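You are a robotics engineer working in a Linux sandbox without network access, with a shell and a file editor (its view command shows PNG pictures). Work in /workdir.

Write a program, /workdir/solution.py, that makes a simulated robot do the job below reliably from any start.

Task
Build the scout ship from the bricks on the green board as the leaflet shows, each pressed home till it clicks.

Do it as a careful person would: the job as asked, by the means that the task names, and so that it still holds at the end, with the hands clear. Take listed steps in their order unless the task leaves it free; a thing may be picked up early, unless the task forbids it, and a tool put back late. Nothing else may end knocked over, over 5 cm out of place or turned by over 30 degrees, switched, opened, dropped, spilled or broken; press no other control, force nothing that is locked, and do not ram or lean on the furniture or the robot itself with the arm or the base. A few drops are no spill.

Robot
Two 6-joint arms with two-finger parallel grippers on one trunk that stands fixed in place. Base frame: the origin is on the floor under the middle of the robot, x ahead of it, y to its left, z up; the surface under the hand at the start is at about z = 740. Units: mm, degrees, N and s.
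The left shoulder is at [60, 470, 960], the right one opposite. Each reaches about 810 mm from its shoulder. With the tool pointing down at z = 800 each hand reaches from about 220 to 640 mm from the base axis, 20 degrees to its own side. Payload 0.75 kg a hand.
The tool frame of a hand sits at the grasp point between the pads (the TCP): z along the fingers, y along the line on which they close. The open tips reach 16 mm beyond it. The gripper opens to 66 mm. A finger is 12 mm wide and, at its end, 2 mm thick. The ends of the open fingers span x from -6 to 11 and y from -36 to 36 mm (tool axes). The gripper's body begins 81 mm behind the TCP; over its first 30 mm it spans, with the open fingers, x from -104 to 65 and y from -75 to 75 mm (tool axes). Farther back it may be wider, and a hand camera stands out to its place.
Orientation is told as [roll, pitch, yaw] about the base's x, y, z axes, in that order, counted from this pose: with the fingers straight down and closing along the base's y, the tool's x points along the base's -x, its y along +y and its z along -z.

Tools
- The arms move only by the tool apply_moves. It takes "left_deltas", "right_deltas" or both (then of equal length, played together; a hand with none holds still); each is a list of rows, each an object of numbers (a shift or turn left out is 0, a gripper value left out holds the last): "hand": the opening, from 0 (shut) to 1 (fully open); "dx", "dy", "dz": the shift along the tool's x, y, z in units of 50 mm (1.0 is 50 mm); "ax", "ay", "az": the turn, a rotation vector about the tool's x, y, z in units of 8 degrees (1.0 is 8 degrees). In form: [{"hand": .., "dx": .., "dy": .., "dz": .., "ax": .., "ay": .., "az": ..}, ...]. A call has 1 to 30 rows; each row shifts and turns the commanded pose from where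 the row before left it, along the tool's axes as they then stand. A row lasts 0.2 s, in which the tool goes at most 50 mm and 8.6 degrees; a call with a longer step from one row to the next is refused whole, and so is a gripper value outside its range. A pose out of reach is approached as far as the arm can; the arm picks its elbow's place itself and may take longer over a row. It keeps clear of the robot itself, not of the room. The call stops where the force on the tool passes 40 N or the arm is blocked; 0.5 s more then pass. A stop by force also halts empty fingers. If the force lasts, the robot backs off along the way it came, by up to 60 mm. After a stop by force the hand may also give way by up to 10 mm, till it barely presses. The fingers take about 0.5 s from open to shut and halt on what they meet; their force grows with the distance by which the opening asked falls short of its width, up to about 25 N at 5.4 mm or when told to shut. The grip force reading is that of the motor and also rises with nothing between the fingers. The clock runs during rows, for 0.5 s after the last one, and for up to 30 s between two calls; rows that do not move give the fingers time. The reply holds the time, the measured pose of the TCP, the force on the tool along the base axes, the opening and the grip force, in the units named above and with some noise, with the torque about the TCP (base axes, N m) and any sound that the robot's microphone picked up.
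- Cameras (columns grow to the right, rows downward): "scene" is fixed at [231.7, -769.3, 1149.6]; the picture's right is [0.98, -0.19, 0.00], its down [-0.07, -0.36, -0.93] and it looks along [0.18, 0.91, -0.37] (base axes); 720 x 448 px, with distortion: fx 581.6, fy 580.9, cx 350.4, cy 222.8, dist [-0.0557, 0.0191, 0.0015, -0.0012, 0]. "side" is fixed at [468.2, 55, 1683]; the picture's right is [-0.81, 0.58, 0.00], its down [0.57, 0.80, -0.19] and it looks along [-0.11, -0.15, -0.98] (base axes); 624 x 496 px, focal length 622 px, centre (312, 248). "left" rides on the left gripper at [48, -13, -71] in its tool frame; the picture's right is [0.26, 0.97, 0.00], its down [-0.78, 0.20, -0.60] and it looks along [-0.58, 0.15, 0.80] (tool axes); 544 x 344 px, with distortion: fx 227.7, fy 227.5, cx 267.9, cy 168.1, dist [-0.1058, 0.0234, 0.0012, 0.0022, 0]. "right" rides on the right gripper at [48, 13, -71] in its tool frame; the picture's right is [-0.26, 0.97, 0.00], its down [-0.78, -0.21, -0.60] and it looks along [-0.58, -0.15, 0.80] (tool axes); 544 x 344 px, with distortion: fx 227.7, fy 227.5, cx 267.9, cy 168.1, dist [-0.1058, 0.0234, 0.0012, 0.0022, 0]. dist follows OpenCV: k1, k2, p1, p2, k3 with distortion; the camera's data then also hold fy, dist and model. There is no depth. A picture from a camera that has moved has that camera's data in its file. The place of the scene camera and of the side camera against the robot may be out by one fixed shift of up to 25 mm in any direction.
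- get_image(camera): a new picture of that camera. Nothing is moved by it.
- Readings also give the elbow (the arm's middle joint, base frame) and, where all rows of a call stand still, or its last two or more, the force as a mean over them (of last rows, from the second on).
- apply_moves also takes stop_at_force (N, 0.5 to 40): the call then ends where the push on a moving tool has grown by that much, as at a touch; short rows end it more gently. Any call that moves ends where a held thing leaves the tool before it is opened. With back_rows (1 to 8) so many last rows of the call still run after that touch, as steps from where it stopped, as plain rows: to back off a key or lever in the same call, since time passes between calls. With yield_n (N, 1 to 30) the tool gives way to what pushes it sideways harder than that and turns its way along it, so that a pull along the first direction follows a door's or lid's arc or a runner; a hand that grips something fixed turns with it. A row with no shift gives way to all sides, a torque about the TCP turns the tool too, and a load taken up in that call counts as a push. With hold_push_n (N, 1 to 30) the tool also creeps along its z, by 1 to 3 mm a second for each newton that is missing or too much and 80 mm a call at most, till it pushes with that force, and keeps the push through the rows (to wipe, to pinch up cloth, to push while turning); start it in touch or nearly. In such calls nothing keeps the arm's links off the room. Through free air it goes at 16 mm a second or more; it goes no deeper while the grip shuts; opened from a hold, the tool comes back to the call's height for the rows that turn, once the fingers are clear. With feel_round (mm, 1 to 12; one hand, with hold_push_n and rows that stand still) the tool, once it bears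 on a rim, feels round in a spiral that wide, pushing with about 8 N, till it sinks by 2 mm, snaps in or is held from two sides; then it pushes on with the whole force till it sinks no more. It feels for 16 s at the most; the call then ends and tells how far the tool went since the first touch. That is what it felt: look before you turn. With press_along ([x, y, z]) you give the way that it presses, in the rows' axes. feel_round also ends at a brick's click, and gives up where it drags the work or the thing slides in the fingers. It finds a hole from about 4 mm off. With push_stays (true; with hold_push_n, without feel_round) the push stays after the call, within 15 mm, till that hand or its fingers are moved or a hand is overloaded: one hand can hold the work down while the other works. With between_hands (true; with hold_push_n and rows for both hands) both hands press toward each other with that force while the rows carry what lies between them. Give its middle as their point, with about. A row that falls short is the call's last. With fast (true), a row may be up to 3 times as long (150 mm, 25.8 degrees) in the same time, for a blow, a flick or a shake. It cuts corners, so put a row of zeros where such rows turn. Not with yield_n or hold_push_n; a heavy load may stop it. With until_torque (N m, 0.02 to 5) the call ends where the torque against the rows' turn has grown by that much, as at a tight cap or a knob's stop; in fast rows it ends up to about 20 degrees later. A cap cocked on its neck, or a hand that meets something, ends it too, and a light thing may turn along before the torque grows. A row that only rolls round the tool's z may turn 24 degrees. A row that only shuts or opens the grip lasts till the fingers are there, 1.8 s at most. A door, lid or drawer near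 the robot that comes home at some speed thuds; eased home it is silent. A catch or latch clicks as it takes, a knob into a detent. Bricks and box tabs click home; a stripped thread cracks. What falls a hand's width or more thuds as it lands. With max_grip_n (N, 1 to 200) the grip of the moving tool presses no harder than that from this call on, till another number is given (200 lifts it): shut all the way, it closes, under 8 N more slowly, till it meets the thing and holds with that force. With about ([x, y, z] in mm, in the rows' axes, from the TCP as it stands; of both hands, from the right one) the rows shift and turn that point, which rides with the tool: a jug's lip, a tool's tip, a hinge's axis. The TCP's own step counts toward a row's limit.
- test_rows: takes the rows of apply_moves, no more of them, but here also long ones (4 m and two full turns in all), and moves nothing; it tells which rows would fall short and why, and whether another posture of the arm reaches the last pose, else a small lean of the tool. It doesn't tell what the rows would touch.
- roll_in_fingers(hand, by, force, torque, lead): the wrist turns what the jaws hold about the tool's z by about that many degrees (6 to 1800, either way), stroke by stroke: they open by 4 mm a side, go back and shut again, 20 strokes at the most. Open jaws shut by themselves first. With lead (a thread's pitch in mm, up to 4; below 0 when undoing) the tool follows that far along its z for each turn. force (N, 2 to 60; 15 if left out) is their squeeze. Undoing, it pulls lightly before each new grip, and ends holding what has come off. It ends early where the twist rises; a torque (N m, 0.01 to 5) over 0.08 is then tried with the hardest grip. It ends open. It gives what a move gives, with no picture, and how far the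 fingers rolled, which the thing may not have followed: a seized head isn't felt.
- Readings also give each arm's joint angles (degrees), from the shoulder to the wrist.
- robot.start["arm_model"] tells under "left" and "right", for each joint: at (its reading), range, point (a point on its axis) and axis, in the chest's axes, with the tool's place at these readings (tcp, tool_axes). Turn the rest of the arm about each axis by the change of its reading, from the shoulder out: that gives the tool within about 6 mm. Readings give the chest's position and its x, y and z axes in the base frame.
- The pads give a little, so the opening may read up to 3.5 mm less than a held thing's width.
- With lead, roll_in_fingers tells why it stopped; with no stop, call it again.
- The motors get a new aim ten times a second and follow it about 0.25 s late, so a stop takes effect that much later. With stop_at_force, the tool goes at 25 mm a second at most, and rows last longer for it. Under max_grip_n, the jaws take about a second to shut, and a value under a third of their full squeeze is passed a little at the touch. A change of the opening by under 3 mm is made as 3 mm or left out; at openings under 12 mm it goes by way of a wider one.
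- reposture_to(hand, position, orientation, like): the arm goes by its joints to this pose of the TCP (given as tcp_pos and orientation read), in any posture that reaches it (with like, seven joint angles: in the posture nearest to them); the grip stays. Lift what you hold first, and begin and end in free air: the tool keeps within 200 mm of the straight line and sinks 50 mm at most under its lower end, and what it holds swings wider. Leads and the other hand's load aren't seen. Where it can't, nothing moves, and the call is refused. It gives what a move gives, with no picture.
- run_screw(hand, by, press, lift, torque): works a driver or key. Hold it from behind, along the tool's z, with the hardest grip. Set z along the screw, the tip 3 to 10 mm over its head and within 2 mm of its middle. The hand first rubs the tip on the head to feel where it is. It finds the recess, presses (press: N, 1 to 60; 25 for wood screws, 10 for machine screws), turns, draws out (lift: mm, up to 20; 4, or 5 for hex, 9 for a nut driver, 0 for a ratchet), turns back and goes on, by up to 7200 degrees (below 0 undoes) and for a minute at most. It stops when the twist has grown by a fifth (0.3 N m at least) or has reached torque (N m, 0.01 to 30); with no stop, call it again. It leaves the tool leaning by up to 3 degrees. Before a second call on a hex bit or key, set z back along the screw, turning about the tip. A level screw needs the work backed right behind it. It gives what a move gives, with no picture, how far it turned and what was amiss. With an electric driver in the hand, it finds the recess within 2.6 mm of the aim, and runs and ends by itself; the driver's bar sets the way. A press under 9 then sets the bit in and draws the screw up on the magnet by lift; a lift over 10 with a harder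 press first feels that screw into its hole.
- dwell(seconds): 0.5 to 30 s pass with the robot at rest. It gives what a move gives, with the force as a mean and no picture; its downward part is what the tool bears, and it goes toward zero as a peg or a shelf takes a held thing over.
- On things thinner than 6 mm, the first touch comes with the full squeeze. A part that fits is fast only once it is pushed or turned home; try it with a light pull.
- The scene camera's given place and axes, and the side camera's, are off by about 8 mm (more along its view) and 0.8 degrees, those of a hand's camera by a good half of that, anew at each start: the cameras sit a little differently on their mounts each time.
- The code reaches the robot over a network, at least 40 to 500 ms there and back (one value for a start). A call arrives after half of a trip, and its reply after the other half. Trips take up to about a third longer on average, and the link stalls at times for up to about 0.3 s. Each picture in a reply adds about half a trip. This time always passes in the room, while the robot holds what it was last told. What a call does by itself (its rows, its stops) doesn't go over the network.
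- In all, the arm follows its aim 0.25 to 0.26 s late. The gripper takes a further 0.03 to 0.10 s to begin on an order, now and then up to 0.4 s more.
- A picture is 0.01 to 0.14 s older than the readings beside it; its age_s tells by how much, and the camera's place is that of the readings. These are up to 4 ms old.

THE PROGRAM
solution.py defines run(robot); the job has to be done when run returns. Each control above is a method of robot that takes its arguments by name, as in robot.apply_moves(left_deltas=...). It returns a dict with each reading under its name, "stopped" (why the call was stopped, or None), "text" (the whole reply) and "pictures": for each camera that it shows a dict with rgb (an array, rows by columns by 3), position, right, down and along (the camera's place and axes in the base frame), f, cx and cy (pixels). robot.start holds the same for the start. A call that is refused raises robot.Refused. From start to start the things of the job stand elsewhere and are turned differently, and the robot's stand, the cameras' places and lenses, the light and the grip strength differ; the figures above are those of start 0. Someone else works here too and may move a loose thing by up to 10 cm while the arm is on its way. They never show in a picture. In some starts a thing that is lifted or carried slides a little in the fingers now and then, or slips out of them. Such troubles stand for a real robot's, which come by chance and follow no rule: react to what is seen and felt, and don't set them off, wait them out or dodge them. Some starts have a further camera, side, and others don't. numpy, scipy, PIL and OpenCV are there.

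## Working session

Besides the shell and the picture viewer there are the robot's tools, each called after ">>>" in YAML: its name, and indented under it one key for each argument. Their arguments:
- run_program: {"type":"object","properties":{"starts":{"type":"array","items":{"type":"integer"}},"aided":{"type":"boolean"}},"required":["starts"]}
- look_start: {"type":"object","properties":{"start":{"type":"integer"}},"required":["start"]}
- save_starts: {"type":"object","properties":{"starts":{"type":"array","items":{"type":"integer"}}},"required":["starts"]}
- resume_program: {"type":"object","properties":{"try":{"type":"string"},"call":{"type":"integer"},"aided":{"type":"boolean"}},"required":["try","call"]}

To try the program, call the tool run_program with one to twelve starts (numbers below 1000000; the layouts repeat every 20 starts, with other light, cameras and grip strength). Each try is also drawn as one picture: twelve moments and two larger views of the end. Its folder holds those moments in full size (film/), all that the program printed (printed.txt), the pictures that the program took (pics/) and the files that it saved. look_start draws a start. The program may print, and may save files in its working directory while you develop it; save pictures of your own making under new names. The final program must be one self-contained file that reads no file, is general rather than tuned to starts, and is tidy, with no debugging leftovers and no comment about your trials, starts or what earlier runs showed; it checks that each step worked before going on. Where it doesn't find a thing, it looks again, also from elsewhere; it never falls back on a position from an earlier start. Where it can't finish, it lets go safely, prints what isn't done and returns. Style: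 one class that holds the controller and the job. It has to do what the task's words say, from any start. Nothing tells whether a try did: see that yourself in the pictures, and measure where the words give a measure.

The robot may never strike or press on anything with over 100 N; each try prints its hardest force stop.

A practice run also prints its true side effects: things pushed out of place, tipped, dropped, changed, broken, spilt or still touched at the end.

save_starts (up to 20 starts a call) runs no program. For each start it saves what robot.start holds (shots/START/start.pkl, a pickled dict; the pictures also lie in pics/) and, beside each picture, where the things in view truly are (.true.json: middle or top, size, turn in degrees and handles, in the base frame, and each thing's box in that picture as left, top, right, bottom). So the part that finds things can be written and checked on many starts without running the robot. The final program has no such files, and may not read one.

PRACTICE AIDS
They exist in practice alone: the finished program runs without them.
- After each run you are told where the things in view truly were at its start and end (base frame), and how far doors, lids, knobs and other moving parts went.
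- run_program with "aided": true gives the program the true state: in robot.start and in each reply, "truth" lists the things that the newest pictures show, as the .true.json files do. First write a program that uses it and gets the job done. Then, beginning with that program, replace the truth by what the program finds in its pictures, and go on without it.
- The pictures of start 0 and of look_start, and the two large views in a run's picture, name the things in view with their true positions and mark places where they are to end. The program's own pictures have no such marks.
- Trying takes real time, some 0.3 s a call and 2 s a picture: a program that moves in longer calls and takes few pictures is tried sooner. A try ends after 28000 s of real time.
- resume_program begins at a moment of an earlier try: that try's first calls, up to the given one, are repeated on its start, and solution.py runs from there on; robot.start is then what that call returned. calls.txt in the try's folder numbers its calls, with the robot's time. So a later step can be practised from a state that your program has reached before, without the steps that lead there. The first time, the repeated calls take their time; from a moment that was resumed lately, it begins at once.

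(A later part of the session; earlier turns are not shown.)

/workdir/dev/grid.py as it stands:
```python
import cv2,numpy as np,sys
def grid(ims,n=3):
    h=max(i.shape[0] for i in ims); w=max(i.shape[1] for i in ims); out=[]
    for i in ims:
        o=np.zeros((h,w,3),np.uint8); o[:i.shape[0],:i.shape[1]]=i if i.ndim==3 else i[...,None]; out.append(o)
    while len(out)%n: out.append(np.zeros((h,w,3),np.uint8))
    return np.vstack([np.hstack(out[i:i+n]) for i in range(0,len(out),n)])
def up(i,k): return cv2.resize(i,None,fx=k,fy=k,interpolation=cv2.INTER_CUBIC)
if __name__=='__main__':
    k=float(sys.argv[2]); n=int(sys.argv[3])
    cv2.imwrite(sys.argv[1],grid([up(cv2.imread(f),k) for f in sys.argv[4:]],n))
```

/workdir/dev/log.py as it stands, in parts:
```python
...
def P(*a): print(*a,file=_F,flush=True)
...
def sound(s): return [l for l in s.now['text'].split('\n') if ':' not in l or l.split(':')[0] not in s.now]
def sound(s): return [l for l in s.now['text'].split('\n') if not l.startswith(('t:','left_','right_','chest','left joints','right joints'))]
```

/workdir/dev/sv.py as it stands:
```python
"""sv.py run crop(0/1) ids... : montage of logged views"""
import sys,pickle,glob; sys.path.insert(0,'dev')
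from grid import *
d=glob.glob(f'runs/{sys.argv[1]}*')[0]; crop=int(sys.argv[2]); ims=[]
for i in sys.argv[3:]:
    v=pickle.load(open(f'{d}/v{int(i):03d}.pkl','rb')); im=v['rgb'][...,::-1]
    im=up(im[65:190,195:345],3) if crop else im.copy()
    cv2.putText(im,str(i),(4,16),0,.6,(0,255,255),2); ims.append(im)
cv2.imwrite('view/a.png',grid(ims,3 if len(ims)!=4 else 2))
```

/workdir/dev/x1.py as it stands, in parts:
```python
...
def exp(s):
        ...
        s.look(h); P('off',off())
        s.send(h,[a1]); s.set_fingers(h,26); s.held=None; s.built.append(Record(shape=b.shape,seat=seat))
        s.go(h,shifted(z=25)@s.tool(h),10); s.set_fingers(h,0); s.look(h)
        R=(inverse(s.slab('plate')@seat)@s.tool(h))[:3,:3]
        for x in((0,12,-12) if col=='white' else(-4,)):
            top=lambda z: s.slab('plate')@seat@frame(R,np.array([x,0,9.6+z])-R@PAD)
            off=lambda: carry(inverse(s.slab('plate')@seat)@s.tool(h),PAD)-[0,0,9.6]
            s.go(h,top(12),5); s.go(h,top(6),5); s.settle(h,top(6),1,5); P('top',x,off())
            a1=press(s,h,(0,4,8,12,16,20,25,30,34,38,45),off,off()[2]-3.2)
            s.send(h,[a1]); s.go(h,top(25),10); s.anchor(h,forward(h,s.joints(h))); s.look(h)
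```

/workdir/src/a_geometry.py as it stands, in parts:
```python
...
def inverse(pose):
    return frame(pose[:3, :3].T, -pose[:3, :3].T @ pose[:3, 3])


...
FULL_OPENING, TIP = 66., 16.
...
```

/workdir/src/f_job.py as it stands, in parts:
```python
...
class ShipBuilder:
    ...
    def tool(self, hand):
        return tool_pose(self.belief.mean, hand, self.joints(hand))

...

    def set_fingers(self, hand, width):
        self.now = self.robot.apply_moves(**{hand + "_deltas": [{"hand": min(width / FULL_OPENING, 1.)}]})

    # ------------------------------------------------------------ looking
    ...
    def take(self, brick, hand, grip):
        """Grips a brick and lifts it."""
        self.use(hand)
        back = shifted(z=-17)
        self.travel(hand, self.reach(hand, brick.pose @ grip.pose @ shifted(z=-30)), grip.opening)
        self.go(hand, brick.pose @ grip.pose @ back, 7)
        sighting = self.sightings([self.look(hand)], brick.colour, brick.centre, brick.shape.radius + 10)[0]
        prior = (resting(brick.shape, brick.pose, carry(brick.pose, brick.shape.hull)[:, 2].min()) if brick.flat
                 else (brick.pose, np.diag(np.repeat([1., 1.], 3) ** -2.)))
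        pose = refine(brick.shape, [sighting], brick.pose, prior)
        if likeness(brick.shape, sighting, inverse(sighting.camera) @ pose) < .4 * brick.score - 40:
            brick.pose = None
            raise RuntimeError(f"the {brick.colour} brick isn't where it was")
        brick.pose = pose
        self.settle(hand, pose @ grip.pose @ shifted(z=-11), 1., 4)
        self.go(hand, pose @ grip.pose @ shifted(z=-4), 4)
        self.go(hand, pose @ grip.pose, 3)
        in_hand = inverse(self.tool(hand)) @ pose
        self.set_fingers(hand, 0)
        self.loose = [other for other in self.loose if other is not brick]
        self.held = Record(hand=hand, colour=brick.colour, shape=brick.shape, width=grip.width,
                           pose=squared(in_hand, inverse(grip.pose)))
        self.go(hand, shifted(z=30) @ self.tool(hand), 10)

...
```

```bash
cd /workdir; sed -n '1,/^held/p' runs/012_start7/o.txt | tail -8; grep -n -i 'stop' runs/012_start7/calls.txt | head; sed -n '28,44p' runs/012_start7/calls.txt; python3 dev/sv.py 012_start7 1 12 13 14 26 27 28
```

```text
  view 8 t=36 l {'b': (107, 112), 'p': (136, 136)} [ 384.32 -110.15  -90.    334.87 -110.25   91.27] 10
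  view 9 t=43 l {'b': (60, 63), 'p': (136, 136)} [ 384.34 -110.03  -90.    334.86 -110.27   91.22] 10
  view 10 t=51 r {'b': (88, 89), 'p': (76, 76)} [ 383.77 -110.59  -90.11  334.31 -110.66   91.13] 10
  view 11 t=53 r {'b': (63, 63), 'p': (39, 39)} [ 383.55 -110.73  -90.11  334.1  -110.97   91.11] 10
  view 12 t=57 r {'b': (71, 71), 'p': (0, 0)} [ 383.4  -110.79  -90.14  333.97 -110.98   91.09] 12
  fit white [ 387.15 -221.76  753.14] (123, 490, True, 0, -9)
  view 13 t=63 r {'b': (35, 35), 'p': (0, 0)} [ 383.53 -110.69  -90.11  334.1  -110.94   91.12] 13
held [ -3.92  -0.   -18.6   -0.    -0.19   0.  ] 14.0 ['stops so far: 1, the hardest at 48 N']
28 56.6 s apply_moves
29 56.9 s get_image
30 61.5 s apply_moves
31 62.7 s apply_moves
32 63.0 s get_image
33 64.4 s apply_moves
34 65.4 s apply_moves
35 66.6 s apply_moves
36 67.7 s apply_moves
37 68.8 s apply_moves
38 70.3 s apply_moves
39 70.6 s get_image
40 74.2 s apply_moves
41 75.9 s apply_moves
42 76.2 s get_image
43 77.8 s apply_moves
44 78.8 s apply_moves
```

View /workdir/view/a.png

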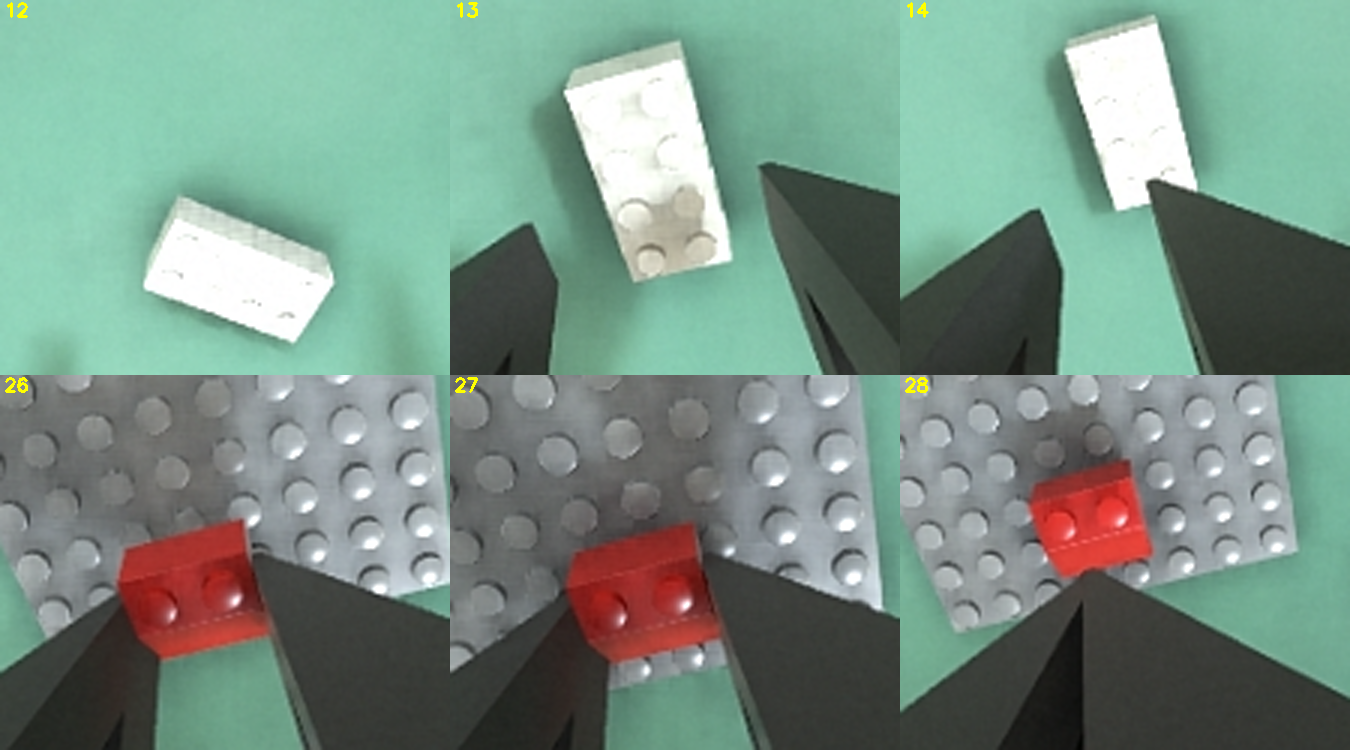

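```bash
cd /workdir; cat > solution.py <<'E'
import numpy as np
def run(robot):
    f=open('o.txt','w'); P=lambda *a:print(*a,file=f,flush=True)
    def show(tag,r): P(tag,r['t'],r['right_tcp_pos'],r['right_orientation'],r['right_contact_force'],r['right_grip_width'],r['right_grasp_force'],r['stopped'],[(t['centre'],t['yaw'],t.get('tilt')) for t in r.get('truth',[]) if 'four' in t['name']])
    show('start',robot.start)
    r=robot.apply_moves(right_deltas=[dict(hand=0.)]); show('shut',r); P(r['text'][-300:])
    robot.get_image(camera='right')
    r=robot.apply_moves(right_deltas=[dict(dz=0.)]); show('still',r)
    r=robot.apply_moves(right_deltas=[dict(hand=0.4)]); show('open',r)
    robot.get_image(camera='right')
    r=robot.apply_moves(right_deltas=[dict(hand=0.)]); show('shut',r)
    r=robot.apply_moves(right_deltas=[dict(dz=-.4)]*2); show('lift',r)
    robot.get_image(camera='right')
E
```

```text
(no output)
```

>>> resume_program:
  try: "012_start7"
  call: 36
  aided: true

```text
start 7: the program ran to its end; ended at 75 s after 8 calls; force stops 1, the hardest at 48 N; side effects: none; picture: runs/013_start7/film.png
truly, at the start (base frame, mm): grey base plate middle [331.0, -110.0, 750.0], turned -89.0 degrees; white two-by-four brick middle [384.0, -221.0, 754.0], turned 171.0 degrees; yellow two-by-two brick middle [366.0, 133.0, 746.0], turned 92.0 degrees; orange two-by-two sloped brick middle [397.0, -123.0, 754.0], turned -13.0 degrees; blue two-by-two sloped brick middle [428.0, 165.0, 746.0], turned -166.0 degrees; blue two-by-two sloped brick middle [372.0, -38.0, 754.0], turned -158.0 degrees; white two-by-three brick middle [269.0, -3.0, 752.0], turned 66.0 degrees; black two-by-two sloped brick middle [267.0, -65.0, 751.0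], turned -127.0 degrees; red two-by-two sloped brick middle [440.0, -173.0, 754.0], turned 22.0 degrees; purple two-by-two brick middle [306.0, 40.0, 754.0], turned -86.0 degrees; building board middle [380.0, -110.0, 744.0], turned -90.0 degrees; scout ship leaflet middle [636.0, -217.0, 873.0], turned -82.0 degrees
truly, at the end (base frame, mm): grey base plate middle [332.0, -111.0, 750.0], turned -88.0 degrees; white two-by-four brick middle [387.0, -218.0, 751.0], turned 172.0 degrees; yellow two-by-two brick middle [366.0, 133.0, 746.0], turned 92.0 degrees; orange two-by-two sloped brick middle [398.0, -125.0, 754.0], turned -12.0 degrees; blue two-by-two sloped brick middle [428.0, 165.0, 746.0], turned -166.0 degrees; blue two-by-two sloped brick middle [373.0, -38.0, 754.0], turned -157.0 degrees; white two-by-three brick middle [267.0, -3.0, 750.0], turned 68.0 degrees; black two-by-two sloped brick middle [268.0, -67.0, 751.0], turned -128.0 degrees; red two-by-two sloped brick middle [442.0, -176.0, 754.0], turned 23.0 degrees; building board middle [382.0, -107.0, 744.0], turned -89.0 degrees; scout ship leaflet middle [636.0, -217.0, 873.0], turned -82.0 degrees; purple two-by-two brick middle [307.0, 43.0, 754.0], turned -85.0 degrees
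```

```bash
cd /workdir; cat runs/013*/o.txt; ls runs/013*/pics | tail
```

```text
start 67.7 [388.2, -225.2, 767.1] [-0.6, 1.5, -11.7] [-0.8, -1.3, -0.2] 30.0 0.1 None [([384.0, -221.0, 754.0], 171.0, 0)]
shut 68.8 [391.0, -230.6, 772.9] [-0.8, 1.1, -11.4] [-4.1, -5.5, 14.6] 12.4 0.0 stopped in row 1 (right hand): the force on the tool passed its limit at 48 N (the readings are from after the stop); the commanded pose is now the measured one [([387.0, -218.0, 751.0], 172.0, 1)]
est position: [0.1, 0.2, 960.0]
chest axes: [[1.0, 0.0, 0.0003], [0.0, 1.0, 0.0], [-0.0003, 0.0, 1.0]]
stops so far: 1, the hardest at 48 N
stopped in row 1 (right hand): the force on the tool passed its limit at 48 N (the readings are from after the stop); the commanded pose is now the measured one
still 70.2 [391.0, -230.7, 773.2] [-0.8, 1.3, -11.7] [-2.8, -5.1, 9.6] 12.8 0.0 None [([387.0, -218.0, 751.0], 172.0, 0)]
open 71.4 [390.9, -229.9, 773.2] [-0.5, 1.4, -11.8] [-4.6, -6.2, 13.2] 25.4 0.1 None [([387.0, -218.0, 751.0], 172.0, 0)]
shut 73.1 [389.8, -226.4, 773.3] [-0.5, 1.4, -11.4] [-3.3, -3.4, 11.4] 0.0 14.7 None [([387.0, -218.0, 751.0], 172.0, 0)]
lift 74.3 [385.7, -229.6, 800.2] [-1.5, 2.2, -11.4] [-0.4, 0.5, -2.6] 0.0 14.1 None [([387.0, -218.0, 751.0], 172.0, 0)]
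049_right.json
049_right.png
052_right.json
052_right.png
056_right.json
056_right.png
```

```bash
cd /workdir; cat > solution.py <<'E'
import numpy as np
def run(robot):
    f=open('o.txt','w'); P=lambda *a:print(*a,file=f,flush=True)
    def show(tag,r): P(tag,r['t'],r['right_tcp_pos'],r['right_contact_force'],r['right_grip_width'],r['right_grasp_force'],r['stopped'],[(t['centre'],t['yaw'],t.get('tilt')) for t in r.get('truth',[]) if 'four' in t['name']])
    show('start',robot.start)
    M=lambda rows,**k: robot.apply_moves(right_deltas=rows,**k)
    for i in range(2):
        show('gentle',M([dict(hand=0.)],max_grip_n=5)); show('firm',M([dict(hand=0.)],max_grip_n=200)); show('wait',M([dict(dz=0.)]))
        show('open',M([dict(hand=30/66)]))
    for i in range(2):
        for w in(21,17,14,11,0): show(f'w{w}',M([dict(hand=w/66)]))
        show('open',M([dict(hand=30/66)]))
    for i in range(6):
        show('fast',M([dict(hand=0.)])); show('open',M([dict(hand=30/66)]))
E
```

```text
(no output)
```

>>> resume_program:
  try: "012_start7"
  call: 36
  aided: true

```text
start 7: the program ran to its end; ended at 107 s after 32 calls; force stops 0; side effects: none; picture: runs/014_start7/film.png
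truly, at the start (base frame, mm): grey base plate middle [331.0, -110.0, 750.0], turned -89.0 degrees; white two-by-four brick middle [384.0, -221.0, 754.0], turned 171.0 degrees; yellow two-by-two brick middle [366.0, 133.0, 746.0], turned 92.0 degrees; orange two-by-two sloped brick middle [397.0, -123.0, 754.0], turned -13.0 degrees; blue two-by-two sloped brick middle [428.0, 165.0, 746.0], turned -166.0 degrees; blue two-by-two sloped brick middle [372.0, -38.0, 754.0], turned -158.0 degrees; white two-by-three brick middle [269.0, -3.0, 752.0], turned 66.0 degrees; black two-by-two sloped brick middle [267.0, -65.0, 751.0], turned -127.0 degrees; red two-by-two sloped brick middle [440.0, -173.0, 754.0], turned 22.0 degrees; purple two-by-two brick middle [306.0, 40.0, 754.0], turned -86.0 degrees; building board middle [380.0, -110.0, 744.0], turned -90.0 degrees; scout ship leaflet middle [636.0, -217.0, 873.0], turned -82.0 degrees
truly, at the end (base frame, mm): grey base plate middle [331.0, -110.0, 750.0], turned -89.0 degrees; white two-by-four brick middle [383.0, -221.0, 754.0], turned 171.0 degrees; yellow two-by-two brick middle [366.0, 133.0, 746.0], turned 92.0 degrees; orange two-by-two sloped brick middle [397.0, -123.0, 754.0], turned -13.0 degrees; blue two-by-two sloped brick middle [428.0, 165.0, 746.0], turned -166.0 degrees; blue two-by-two sloped brick middle [372.0, -38.0, 754.0], turned -158.0 degrees; white two-by-three brick middle [269.0, -3.0, 752.0], turned 65.0 degrees; black two-by-two sloped brick middle [267.0, -65.0, 751.0], turned -127.0 degrees; red two-by-two sloped brick middle [440.0, -173.0, 754.0], turned 22.0 degrees; building board middle [380.0, -110.0, 744.0], turned -90.0 degrees; scout ship leaflet middle [636.0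, -217.0, 873.0], turned -82.0 degrees; purple two-by-two brick middle [306.0, 40.0, 754.0], turned -86.0 degrees
```

```bash
cd /workdir; cat runs/014*/o.txt | cut -c1-150
```

```text
start 67.7 [388.2, -225.2, 767.1] [-0.8, -1.3, -0.2] 30.0 0.1 None [([384.0, -221.0, 754.0], 171.0, 0)]
gentle 70.0 [387.9, -224.6, 766.4] [1.1, 0.4, 0.7] 15.6 5.8 None [([384.0, -221.0, 754.0], 171.0, 0)]
firm 70.9 [387.5, -224.1, 766.1] [0.0, 0.2, 3.5] 15.2 21.2 None [([384.0, -220.0, 754.0], 171.0, 0)]
wait 71.9 [387.5, -224.1, 766.1] [0.9, -0.5, 4.5] 15.2 20.4 None [([384.0, -220.0, 754.0], 171.0, 0)]
open 73.0 [387.9, -224.7, 766.0] [-1.6, -0.1, 0.9] 30.0 0.0 None [([384.0, -220.0, 754.0], 171.0, 0)]
gentle 75.2 [386.6, -224.5, 766.1] [-0.7, 0.4, 0.1] 15.6 6.4 None [([384.0, -221.0, 754.0], 171.0, 0)]
firm 76.8 [386.5, -224.6, 766.0] [-0.4, -0.7, 1.1] 15.2 20.5 None [([384.0, -221.0, 754.0], 171.0, 0)]
wait 77.8 [386.5, -224.6, 765.9] [-1.0, -0.9, 0.2] 15.2 21.0 None [([383.0, -221.0, 754.0], 171.0, 0)]
open 79.0 [386.5, -224.7, 765.8] [-0.6, -0.2, 0.3] 30.0 0.1 None [([383.0, -221.0, 754.0], 171.0, 0)]
w21 80.2 [386.5, -224.7, 765.8] [0.2, -0.4, 0.6] 21.2 0.1 None [([383.0, -221.0, 754.0], 171.0, 0)]
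w17 81.4 [386.4, -224.7, 765.7] [-0.8, -0.9, 0.9] 17.2 0.1 None [([383.0, -221.0, 754.0], 171.0, 0)]
w14 82.9 [386.4, -224.8, 765.6] [0.0, 0.6, 0.1] 15.6 3.2 None [([383.0, -221.0, 754.0], 171.0, 0)]
w11 84.0 [386.5, -224.8, 765.6] [-0.4, -0.5, 1.5] 15.4 12.8 None [([383.0, -221.0, 754.0], 171.0, 0)]
w0 85.0 [386.5, -224.9, 765.5] [-0.7, -0.2, 0.2] 15.4 12.5 None [([383.0, -221.0, 754.0], 171.0, 0)]
open 86.2 [386.4, -224.9, 765.5] [-0.3, 0.0, 0.2] 30.4 0.0 None [([383.0, -221.0, 754.0], 171.0, 0)]
w21 87.3 [386.4, -224.9, 765.4] [-0.9, -0.6, 1.0] 21.4 0.2 None [([383.0, -221.0, 754.0], 171.0, 0)]
w17 88.5 [386.4, -225.0, 765.3] [-0.2, -0.7, -0.2] 17.4 0.1 None [([383.0, -221.0, 754.0], 171.0, 0)]
w14 90.1 [386.3, -225.0, 765.3] [0.2, -0.1, -0.2] 15.6 4.1 None [([383.0, -221.0, 754.0], 171.0, 0)]
w11 91.1 [386.3, -225.0, 765.2] [-0.5, -0.8, -0.6] 15.4 12.1 None [([383.0, -221.0, 754.0], 171.0, 0)]
w0 92.6 [386.4, -225.0, 765.2] [-1.7, -0.7, 0.0] 15.2 20.9 None [([383.0, -221.0, 754.0], 171.0, 0)]
open 93.6 [386.3, -225.0, 765.2] [0.2, -0.6, 0.8] 30.0 0.1 None [([383.0, -221.0, 754.0], 171.0, 0)]
fast 94.8 [386.3, -225.0, 765.2] [-1.2, -1.1, 0.7] 15.2 20.9 None [([383.0, -221.0, 754.0], 171.0, 0)]
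open 95.7 [386.4, -225.0, 765.2] [-1.0, -0.6, -0.3] 30.0 0.1 None [([383.0, -221.0, 754.0], 171.0, 0)]
fast 96.9 [386.4, -225.0, 765.2] [-0.7, -0.3, 0.9] 15.2 21.2 None [([383.0, -221.0, 754.0], 171.0, 0)]
open 98.0 [386.4, -225.0, 765.1] [-1.2, 0.2, -0.2] 30.0 0.0 None [([383.0, -221.0, 754.0], 171.0, 0)]
fast 99.2 [386.4, -225.0, 765.1] [-0.5, -0.3, 2.1] 15.2 20.9 None [([383.0, -221.0, 754.0], 171.0, 0)]
open 100.5 [387.0, -225.2, 765.1] [-0.4, 0.1, 0.4] 30.0 0.0 None [([383.0, -221.0, 754.0], 171.0, 0)]
fast 101.7 [387.0, -225.1, 765.1] [-1.0, -0.6, 0.3] 15.4 20.6 None [([383.0, -221.0, 755.0], 170.0, 3)]
open 102.8 [387.0, -225.1, 765.1] [0.0, -0.8, 0.6] 30.4 0.0 None [([383.0, -221.0, 754.0], 170.0, 0)]
fast 104.0 [387.0, -225.0, 765.1] [-1.5, -0.9, -0.5] 15.2 21.3 None [([383.0, -221.0, 754.0], 170.0, 0)]
open 105.0 [387.0, -225.0, 765.1] [-1.0, -1.7, 0.5] 30.2 0.1 None [([383.0, -221.0, 754.0], 170.0, 0)]
fast 106.2 [387.2, -225.2, 764.9] [-0.4, -1.0, 1.2] 15.2 20.7 None [([383.0, -221.0, 755.0], 171.0, 3)]
open 107.3 [387.2, -225.2, 764.8] [-1.0, -1.7, 1.1] 30.2 0.0 None [([383.0, -221.0, 754.0], 171.0, 0)]
```

```bash
cd /workdir; python3 - <<'E'
s=open('src/f_job.py').read()
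s=s.replace('''    def set_fingers(self, hand, width):
        self.now = self.robot.apply_moves(**{hand + "_deltas": [{"hand": min(width / FULL_OPENING, 1.)}]})
''','''    def set_fingers(self, hand, width, **options):
        self.now = self.robot.apply_moves(**{hand + "_deltas": [{"hand": min(width / FULL_OPENING, 1.)}]}, **options)
''')
s=s.replace('''        in_hand = inverse(self.tool(hand)) @ pose
        self.set_fingers(hand, 0)
''','''        self.set_fingers(hand, 0, max_grip_n=4)
        in_hand = inverse(self.tool(hand)) @ pose
        self.set_fingers(hand, 0, max_grip_n=200)
''')
open('src/f_job.py','w').write(s)
s=open('dev/log.py').read()
s=s.replace("('t:','left_'","('t:','stops so','left_'")
open('dev/log.py','w').write(s)
s=open('dev/x1.py').read()
s=s.replace("(0,4,8,12,16,20,25,30,34,38,45)","(0,4,8,12,15,18,21,24,27,30,33,36,39,45)")
open('dev/x1.py','w').write(s)
E
cat src/*.py dev/log.py dev/x1.py > solution.py
```

```text
(no output)
```

>>> run_program:
  starts: [7,0]
  aided: true

```text
start 7: the program ran to its end; ended at 54 s after 27 calls; force stops 0; side effects: none; picture: runs/015_start7/film.png
truly, at the start (base frame, mm): grey base plate middle [331.0, -110.0, 750.0], turned -89.0 degrees; white two-by-four brick middle [384.0, -221.0, 754.0], turned 171.0 degrees; yellow two-by-two brick middle [366.0, 133.0, 746.0], turned 92.0 degrees; orange two-by-two sloped brick middle [397.0, -123.0, 754.0], turned -13.0 degrees; blue two-by-two sloped brick middle [428.0, 165.0, 746.0], turned -166.0 degrees; blue two-by-two sloped brick middle [372.0, -38.0, 754.0], turned -158.0 degrees; white two-by-three brick middle [269.0, -3.0, 752.0], turned 66.0 degrees; black two-by-two sloped brick middle [267.0, -65.0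, 751.0], turned -127.0 degrees; red two-by-two sloped brick middle [440.0, -173.0, 754.0], turned 22.0 degrees; purple two-by-two brick middle [306.0, 40.0, 754.0], turned -86.0 degrees; building board middle [380.0, -110.0, 744.0], turned -90.0 degrees; scout ship leaflet middle [636.0, -217.0, 873.0], turned -82.0 degrees
truly, at the end (base frame, mm): grey base plate middle [331.0, -110.0, 750.0], turned -89.0 degrees; white two-by-four brick middle [438.0, -270.0, 754.0], turned 169.0 degrees; yellow two-by-two brick middle [366.0, 133.0, 746.0], turned 92.0 degrees; orange two-by-two sloped brick middle [397.0, -123.0, 754.0], turned -13.0 degrees; blue two-by-two sloped brick middle [428.0, 165.0, 746.0], turned -166.0 degrees; blue two-by-two sloped brick middle [372.0, -38.0, 754.0], turned -158.0 degrees; white two-by-three brick middle [269.0, -3.0, 752.0], turned 66.0 degrees; black two-by-two sloped brick middle [267.0, -65.0, 751.0], turned -127.0 degrees; red two-by-two sloped brick middle [440.0, -173.0, 754.0], turned 22.0 degrees; building board middle [380.0, -110.0, 744.0], turned -90.0 degrees; scout ship leaflet middle [636.0, -217.0, 873.0], turned -82.0 degrees; purple two-by-two brick middle [306.0, 40.0, 754.0], turned -86.0 degrees
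EXC

start 0: the program ran to its end; ended at 150 s after 129 calls; force stops 3, the hardest at 44 N; side effects: scout is still touched; picture: runs/015_start0/film.png
truly, at the start (base frame, mm): grey base plate middle [361.0, -111.0, 750.0], turned 82.0 degrees; white two-by-four brick middle [393.0, -221.0, 754.0], turned 28.0 degrees; yellow two-by-two brick middle [310.0, 10.0, 748.0], turned 104.0 degrees; orange two-by-two sloped brick middle [352.0, -30.0, 754.0], turned -169.0 degrees; blue two-by-two sloped brick middle [415.0, 157.0, 746.0], turned 103.0 degrees; blue two-by-two sloped brick middle [389.0, -29.0, 754.0], turned 103.0 degrees; white two-by-three brick middle [400.0, 8.0, 754.0], turned -159.0 degrees; black two-by-two sloped brick middle [445.0, -225.0, 754.0], turned 122.0 degrees; red two-by-two sloped brick middle [467.0, -61.0, 754.0], turned 83.0 degrees; purple two-by-two brick middle [356.0, 41.0, 754.0], turned -86.0 degrees; building board middle [430.0, -110.0, 744.0], turned -90.0 degrees; scout ship leaflet middle [708.0, -94.0, 873.0], turned -92.0 degrees
truly, at the end (base frame, mm): grey base plate middle [441.0, -95.0, 774.0], turned -120.0 degrees; white two-by-four brick middle [449.0, -81.0, 780.0], turned 60.0 degrees; yellow two-by-two brick middle [310.0, 9.0, 748.0], turned 103.0 degrees; orange two-by-two sloped brick middle [352.0, -30.0, 754.0], turned -169.0 degrees; blue two-by-two sloped brick middle [415.0, 157.0, 746.0], turned 103.0 degrees; blue two-by-two sloped brick middle [389.0, -29.0, 754.0], turned 103.0 degrees; white two-by-three brick middle [400.0, 8.0, 754.0], turned -159.0 degrees; black two-by-two sloped brick middle [445.0, -225.0, 754.0], turned 122.0 degrees; red two-by-two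 sloped brick middle [467.0, -61.0, 754.0], turned 83.0 degrees; building board middle [430.0, -110.0, 744.0], turned -90.0 degrees; purple two-by-two brick middle [356.0, 40.0, 754.0], turned -86.0 degrees; scout ship leaflet middle [708.0, -94.0, 873.0], turned -92.0 degrees
EXC
```

```bash
cd /workdir; for d in runs/015*; do sed -n '/^held/,$p' $d/o.txt | grep -v view | sed 's/  */ /g' | cut -c1-120 ; done
```

```text
held [ -3.6 0. -18. 0.16 0. -180. ] 15.1 []
off [-1.72 0.35 9.6 0.01 -0.18 -0.11]
 F 0 off [-0.34 0.01 1.44 -0.43 0.02 -0.03] [0.2, -0.8, 4.7] []
 F 3 off [-0.23 -0.07 1.44 -0.43 0.02 -0.03] [-0.7, 0.0, 8.2] []
 F 7 off [-0.21 -0.02 1.35 -0.32 0.02 -0.03] [-0.8, -0.9, 12.3] []
 F 12 off [-0.25 -0.03 1.25 -0.33 0.13 -0.03] [1.3, 0.4, 16.3] []
off [-0.37 0.04 1.58 -0.34 0. -0.01]
top 0 [ 0.47 -0.4 6.34]
 F 0 off [ 0.11 -0.14 2.54] [0.3, 0.6, 1.4] []
 F 4 off [0.11 0.07 2.14] [-0.7, -0.1, 6.7] []
 F 8 off [0.23 0.24 2.03] [-0.1, 1.5, 12.2] []
 F 12 off [0.26 0.24 1.93] [1.5, 2.1, 15.0] []
 F 15 off [0.2 0.3 1.92] [0.1, 0.5, 17.3] []
 F 18 off [0.2 0.3 1.82] [1.5, 2.3, 21.2] []
 F 21 off [0.25 0.2 1.72] [1.5, 0.6, 25.0] []
 F 24 off [0.14 0.28 1.62] [2.2, 2.9, 24.2] []
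 F 27 off [0.14 0.28 1.52] [2.6, 2.7, 27.9] []
 F 30 off [0.12 0.38 1.52] [1.3, 2.7, 29.1] []
 F 33 off [0.13 0.78 0.71] [2.7, 4.0, 28.3] []
 F 36 off [0.2 0.76 0.64] [2.6, 3.4, 33.0] []
 F 39 off [0.12 0.65 0.54] [3.1, 3.1, 34.2] []
 F 45 off [0.02 0.35 0.81] [0.1, -1.0, 2.7] ['heard: click', 'stopped in row 2 (right hand): the force on the tool passe
top 12 [12.41 -0.55 6.98]
 F 0 off [12.48 -1.08 1.95] [0.2, 0.7, 0.9] []
 F 4 off [12.15 -1. 0.75] [1.4, 0.4, 9.4] []
 F 8 off [12.12 -0.96 0.64] [1.4, 0.8, 12.1] []
 F 12 off [12.12 -0.96 0.64] [1.9, 1.2, 15.6] []
 F 15 off [12.14 -1. 0.53] [2.5, 1.1, 16.3] []
 F 18 off [12.12 -0.91 0.53] [2.3, 1.9, 19.5] []
 F 21 off [12.03 -0.88 0.54] [3.0, 2.1, 19.2] []
 F 24 off [11.98 -0.79 0.44] [2.1, 2.0, 21.9] []
 F 27 off [12.02 -0.93 0.33] [3.1, 2.3, 30.9] []
 F 30 off [11.89 -0.8 0.34] [3.2, 2.5, 31.3] []
 F 33 off [11.87 -0.84 0.23] [3.2, 2.6, 34.1] []
 F 36 off [11.86 -0.75 0.23] [3.6, 2.5, 34.6] []
 F 39 off [11.76 -0.75 0.83] [-2.0, -1.9, 5.6] ['stopped in row 2 (right hand): the force on the tool passed its limit a
top -12 [-11.35 -0.37 5.62]
 F 0 off [-13.07 1.07 1.03] [-0.3, -1.9, 3.6] []
 F 4 off [-13.06 0.97 1.04] [0.0, -0.4, 7.7] []
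 F 8 off [-13.02 1.03 0.92] [-0.5, -0.3, 12.1] []
 F 12 off [-13.01 0.93 0.82] [-1.3, -1.3, 15.9] []
 F 15 off [-12.95 1.01 0.75] [0.4, 1.3, 17.3] []
 F 18 off [-12.95 1.01 0.75] [1.3, -0.3, 23.2] []
 F 21 off [-12.96 0.97 0.63] [1.3, 1.5, 24.5] []
 F 24 off [-12.96 0.97 0.63] [1.0, 0.7, 27.3] []
 F 27 off [-12.98 1.06 0.53] [0.4, 0.2, 27.8] []
 F 30 off [-12.88 0.93 0.52] [1.4, 0.5, 34.5] []
 F 33 off [-13.03 0.61 0.22] [1.1, 1.7, 35.4] []
 F 36 off [-13.01 0.65 0.23] [2.1, 0.9, 34.9] []
 F 39 off [-13.03 0.75 0.23] [2.2, 1.8, 36.2] []
 F 45 off [-13.19 1.14 1.03] [-1.3, -2.1, 4.8] ['stopped in row 2 (right hand): the force on the tool passed its limit a
 fit red [460.55 -54.02 752. ] None
Traceback (most recent call last):
 File "solution.py", line 1268, in run
 try: exp(s)
 ~~~^^^
 File "solution.py", line 1286, in exp
 for g in upright_grips(b.shape,0):
 ~~~~~~~~~~~~~^^^^^^^^^^^
 File "solution.py", line 851, in upright_grips
 point = np.array([forward_shift - 1.5 * shape.sloped, 0, 3.7 + 4.9 * abs(lean)])
 ^^^^^^^^^^^^
AttributeError: 'NoneType' object has no attribute 'sloped'
```

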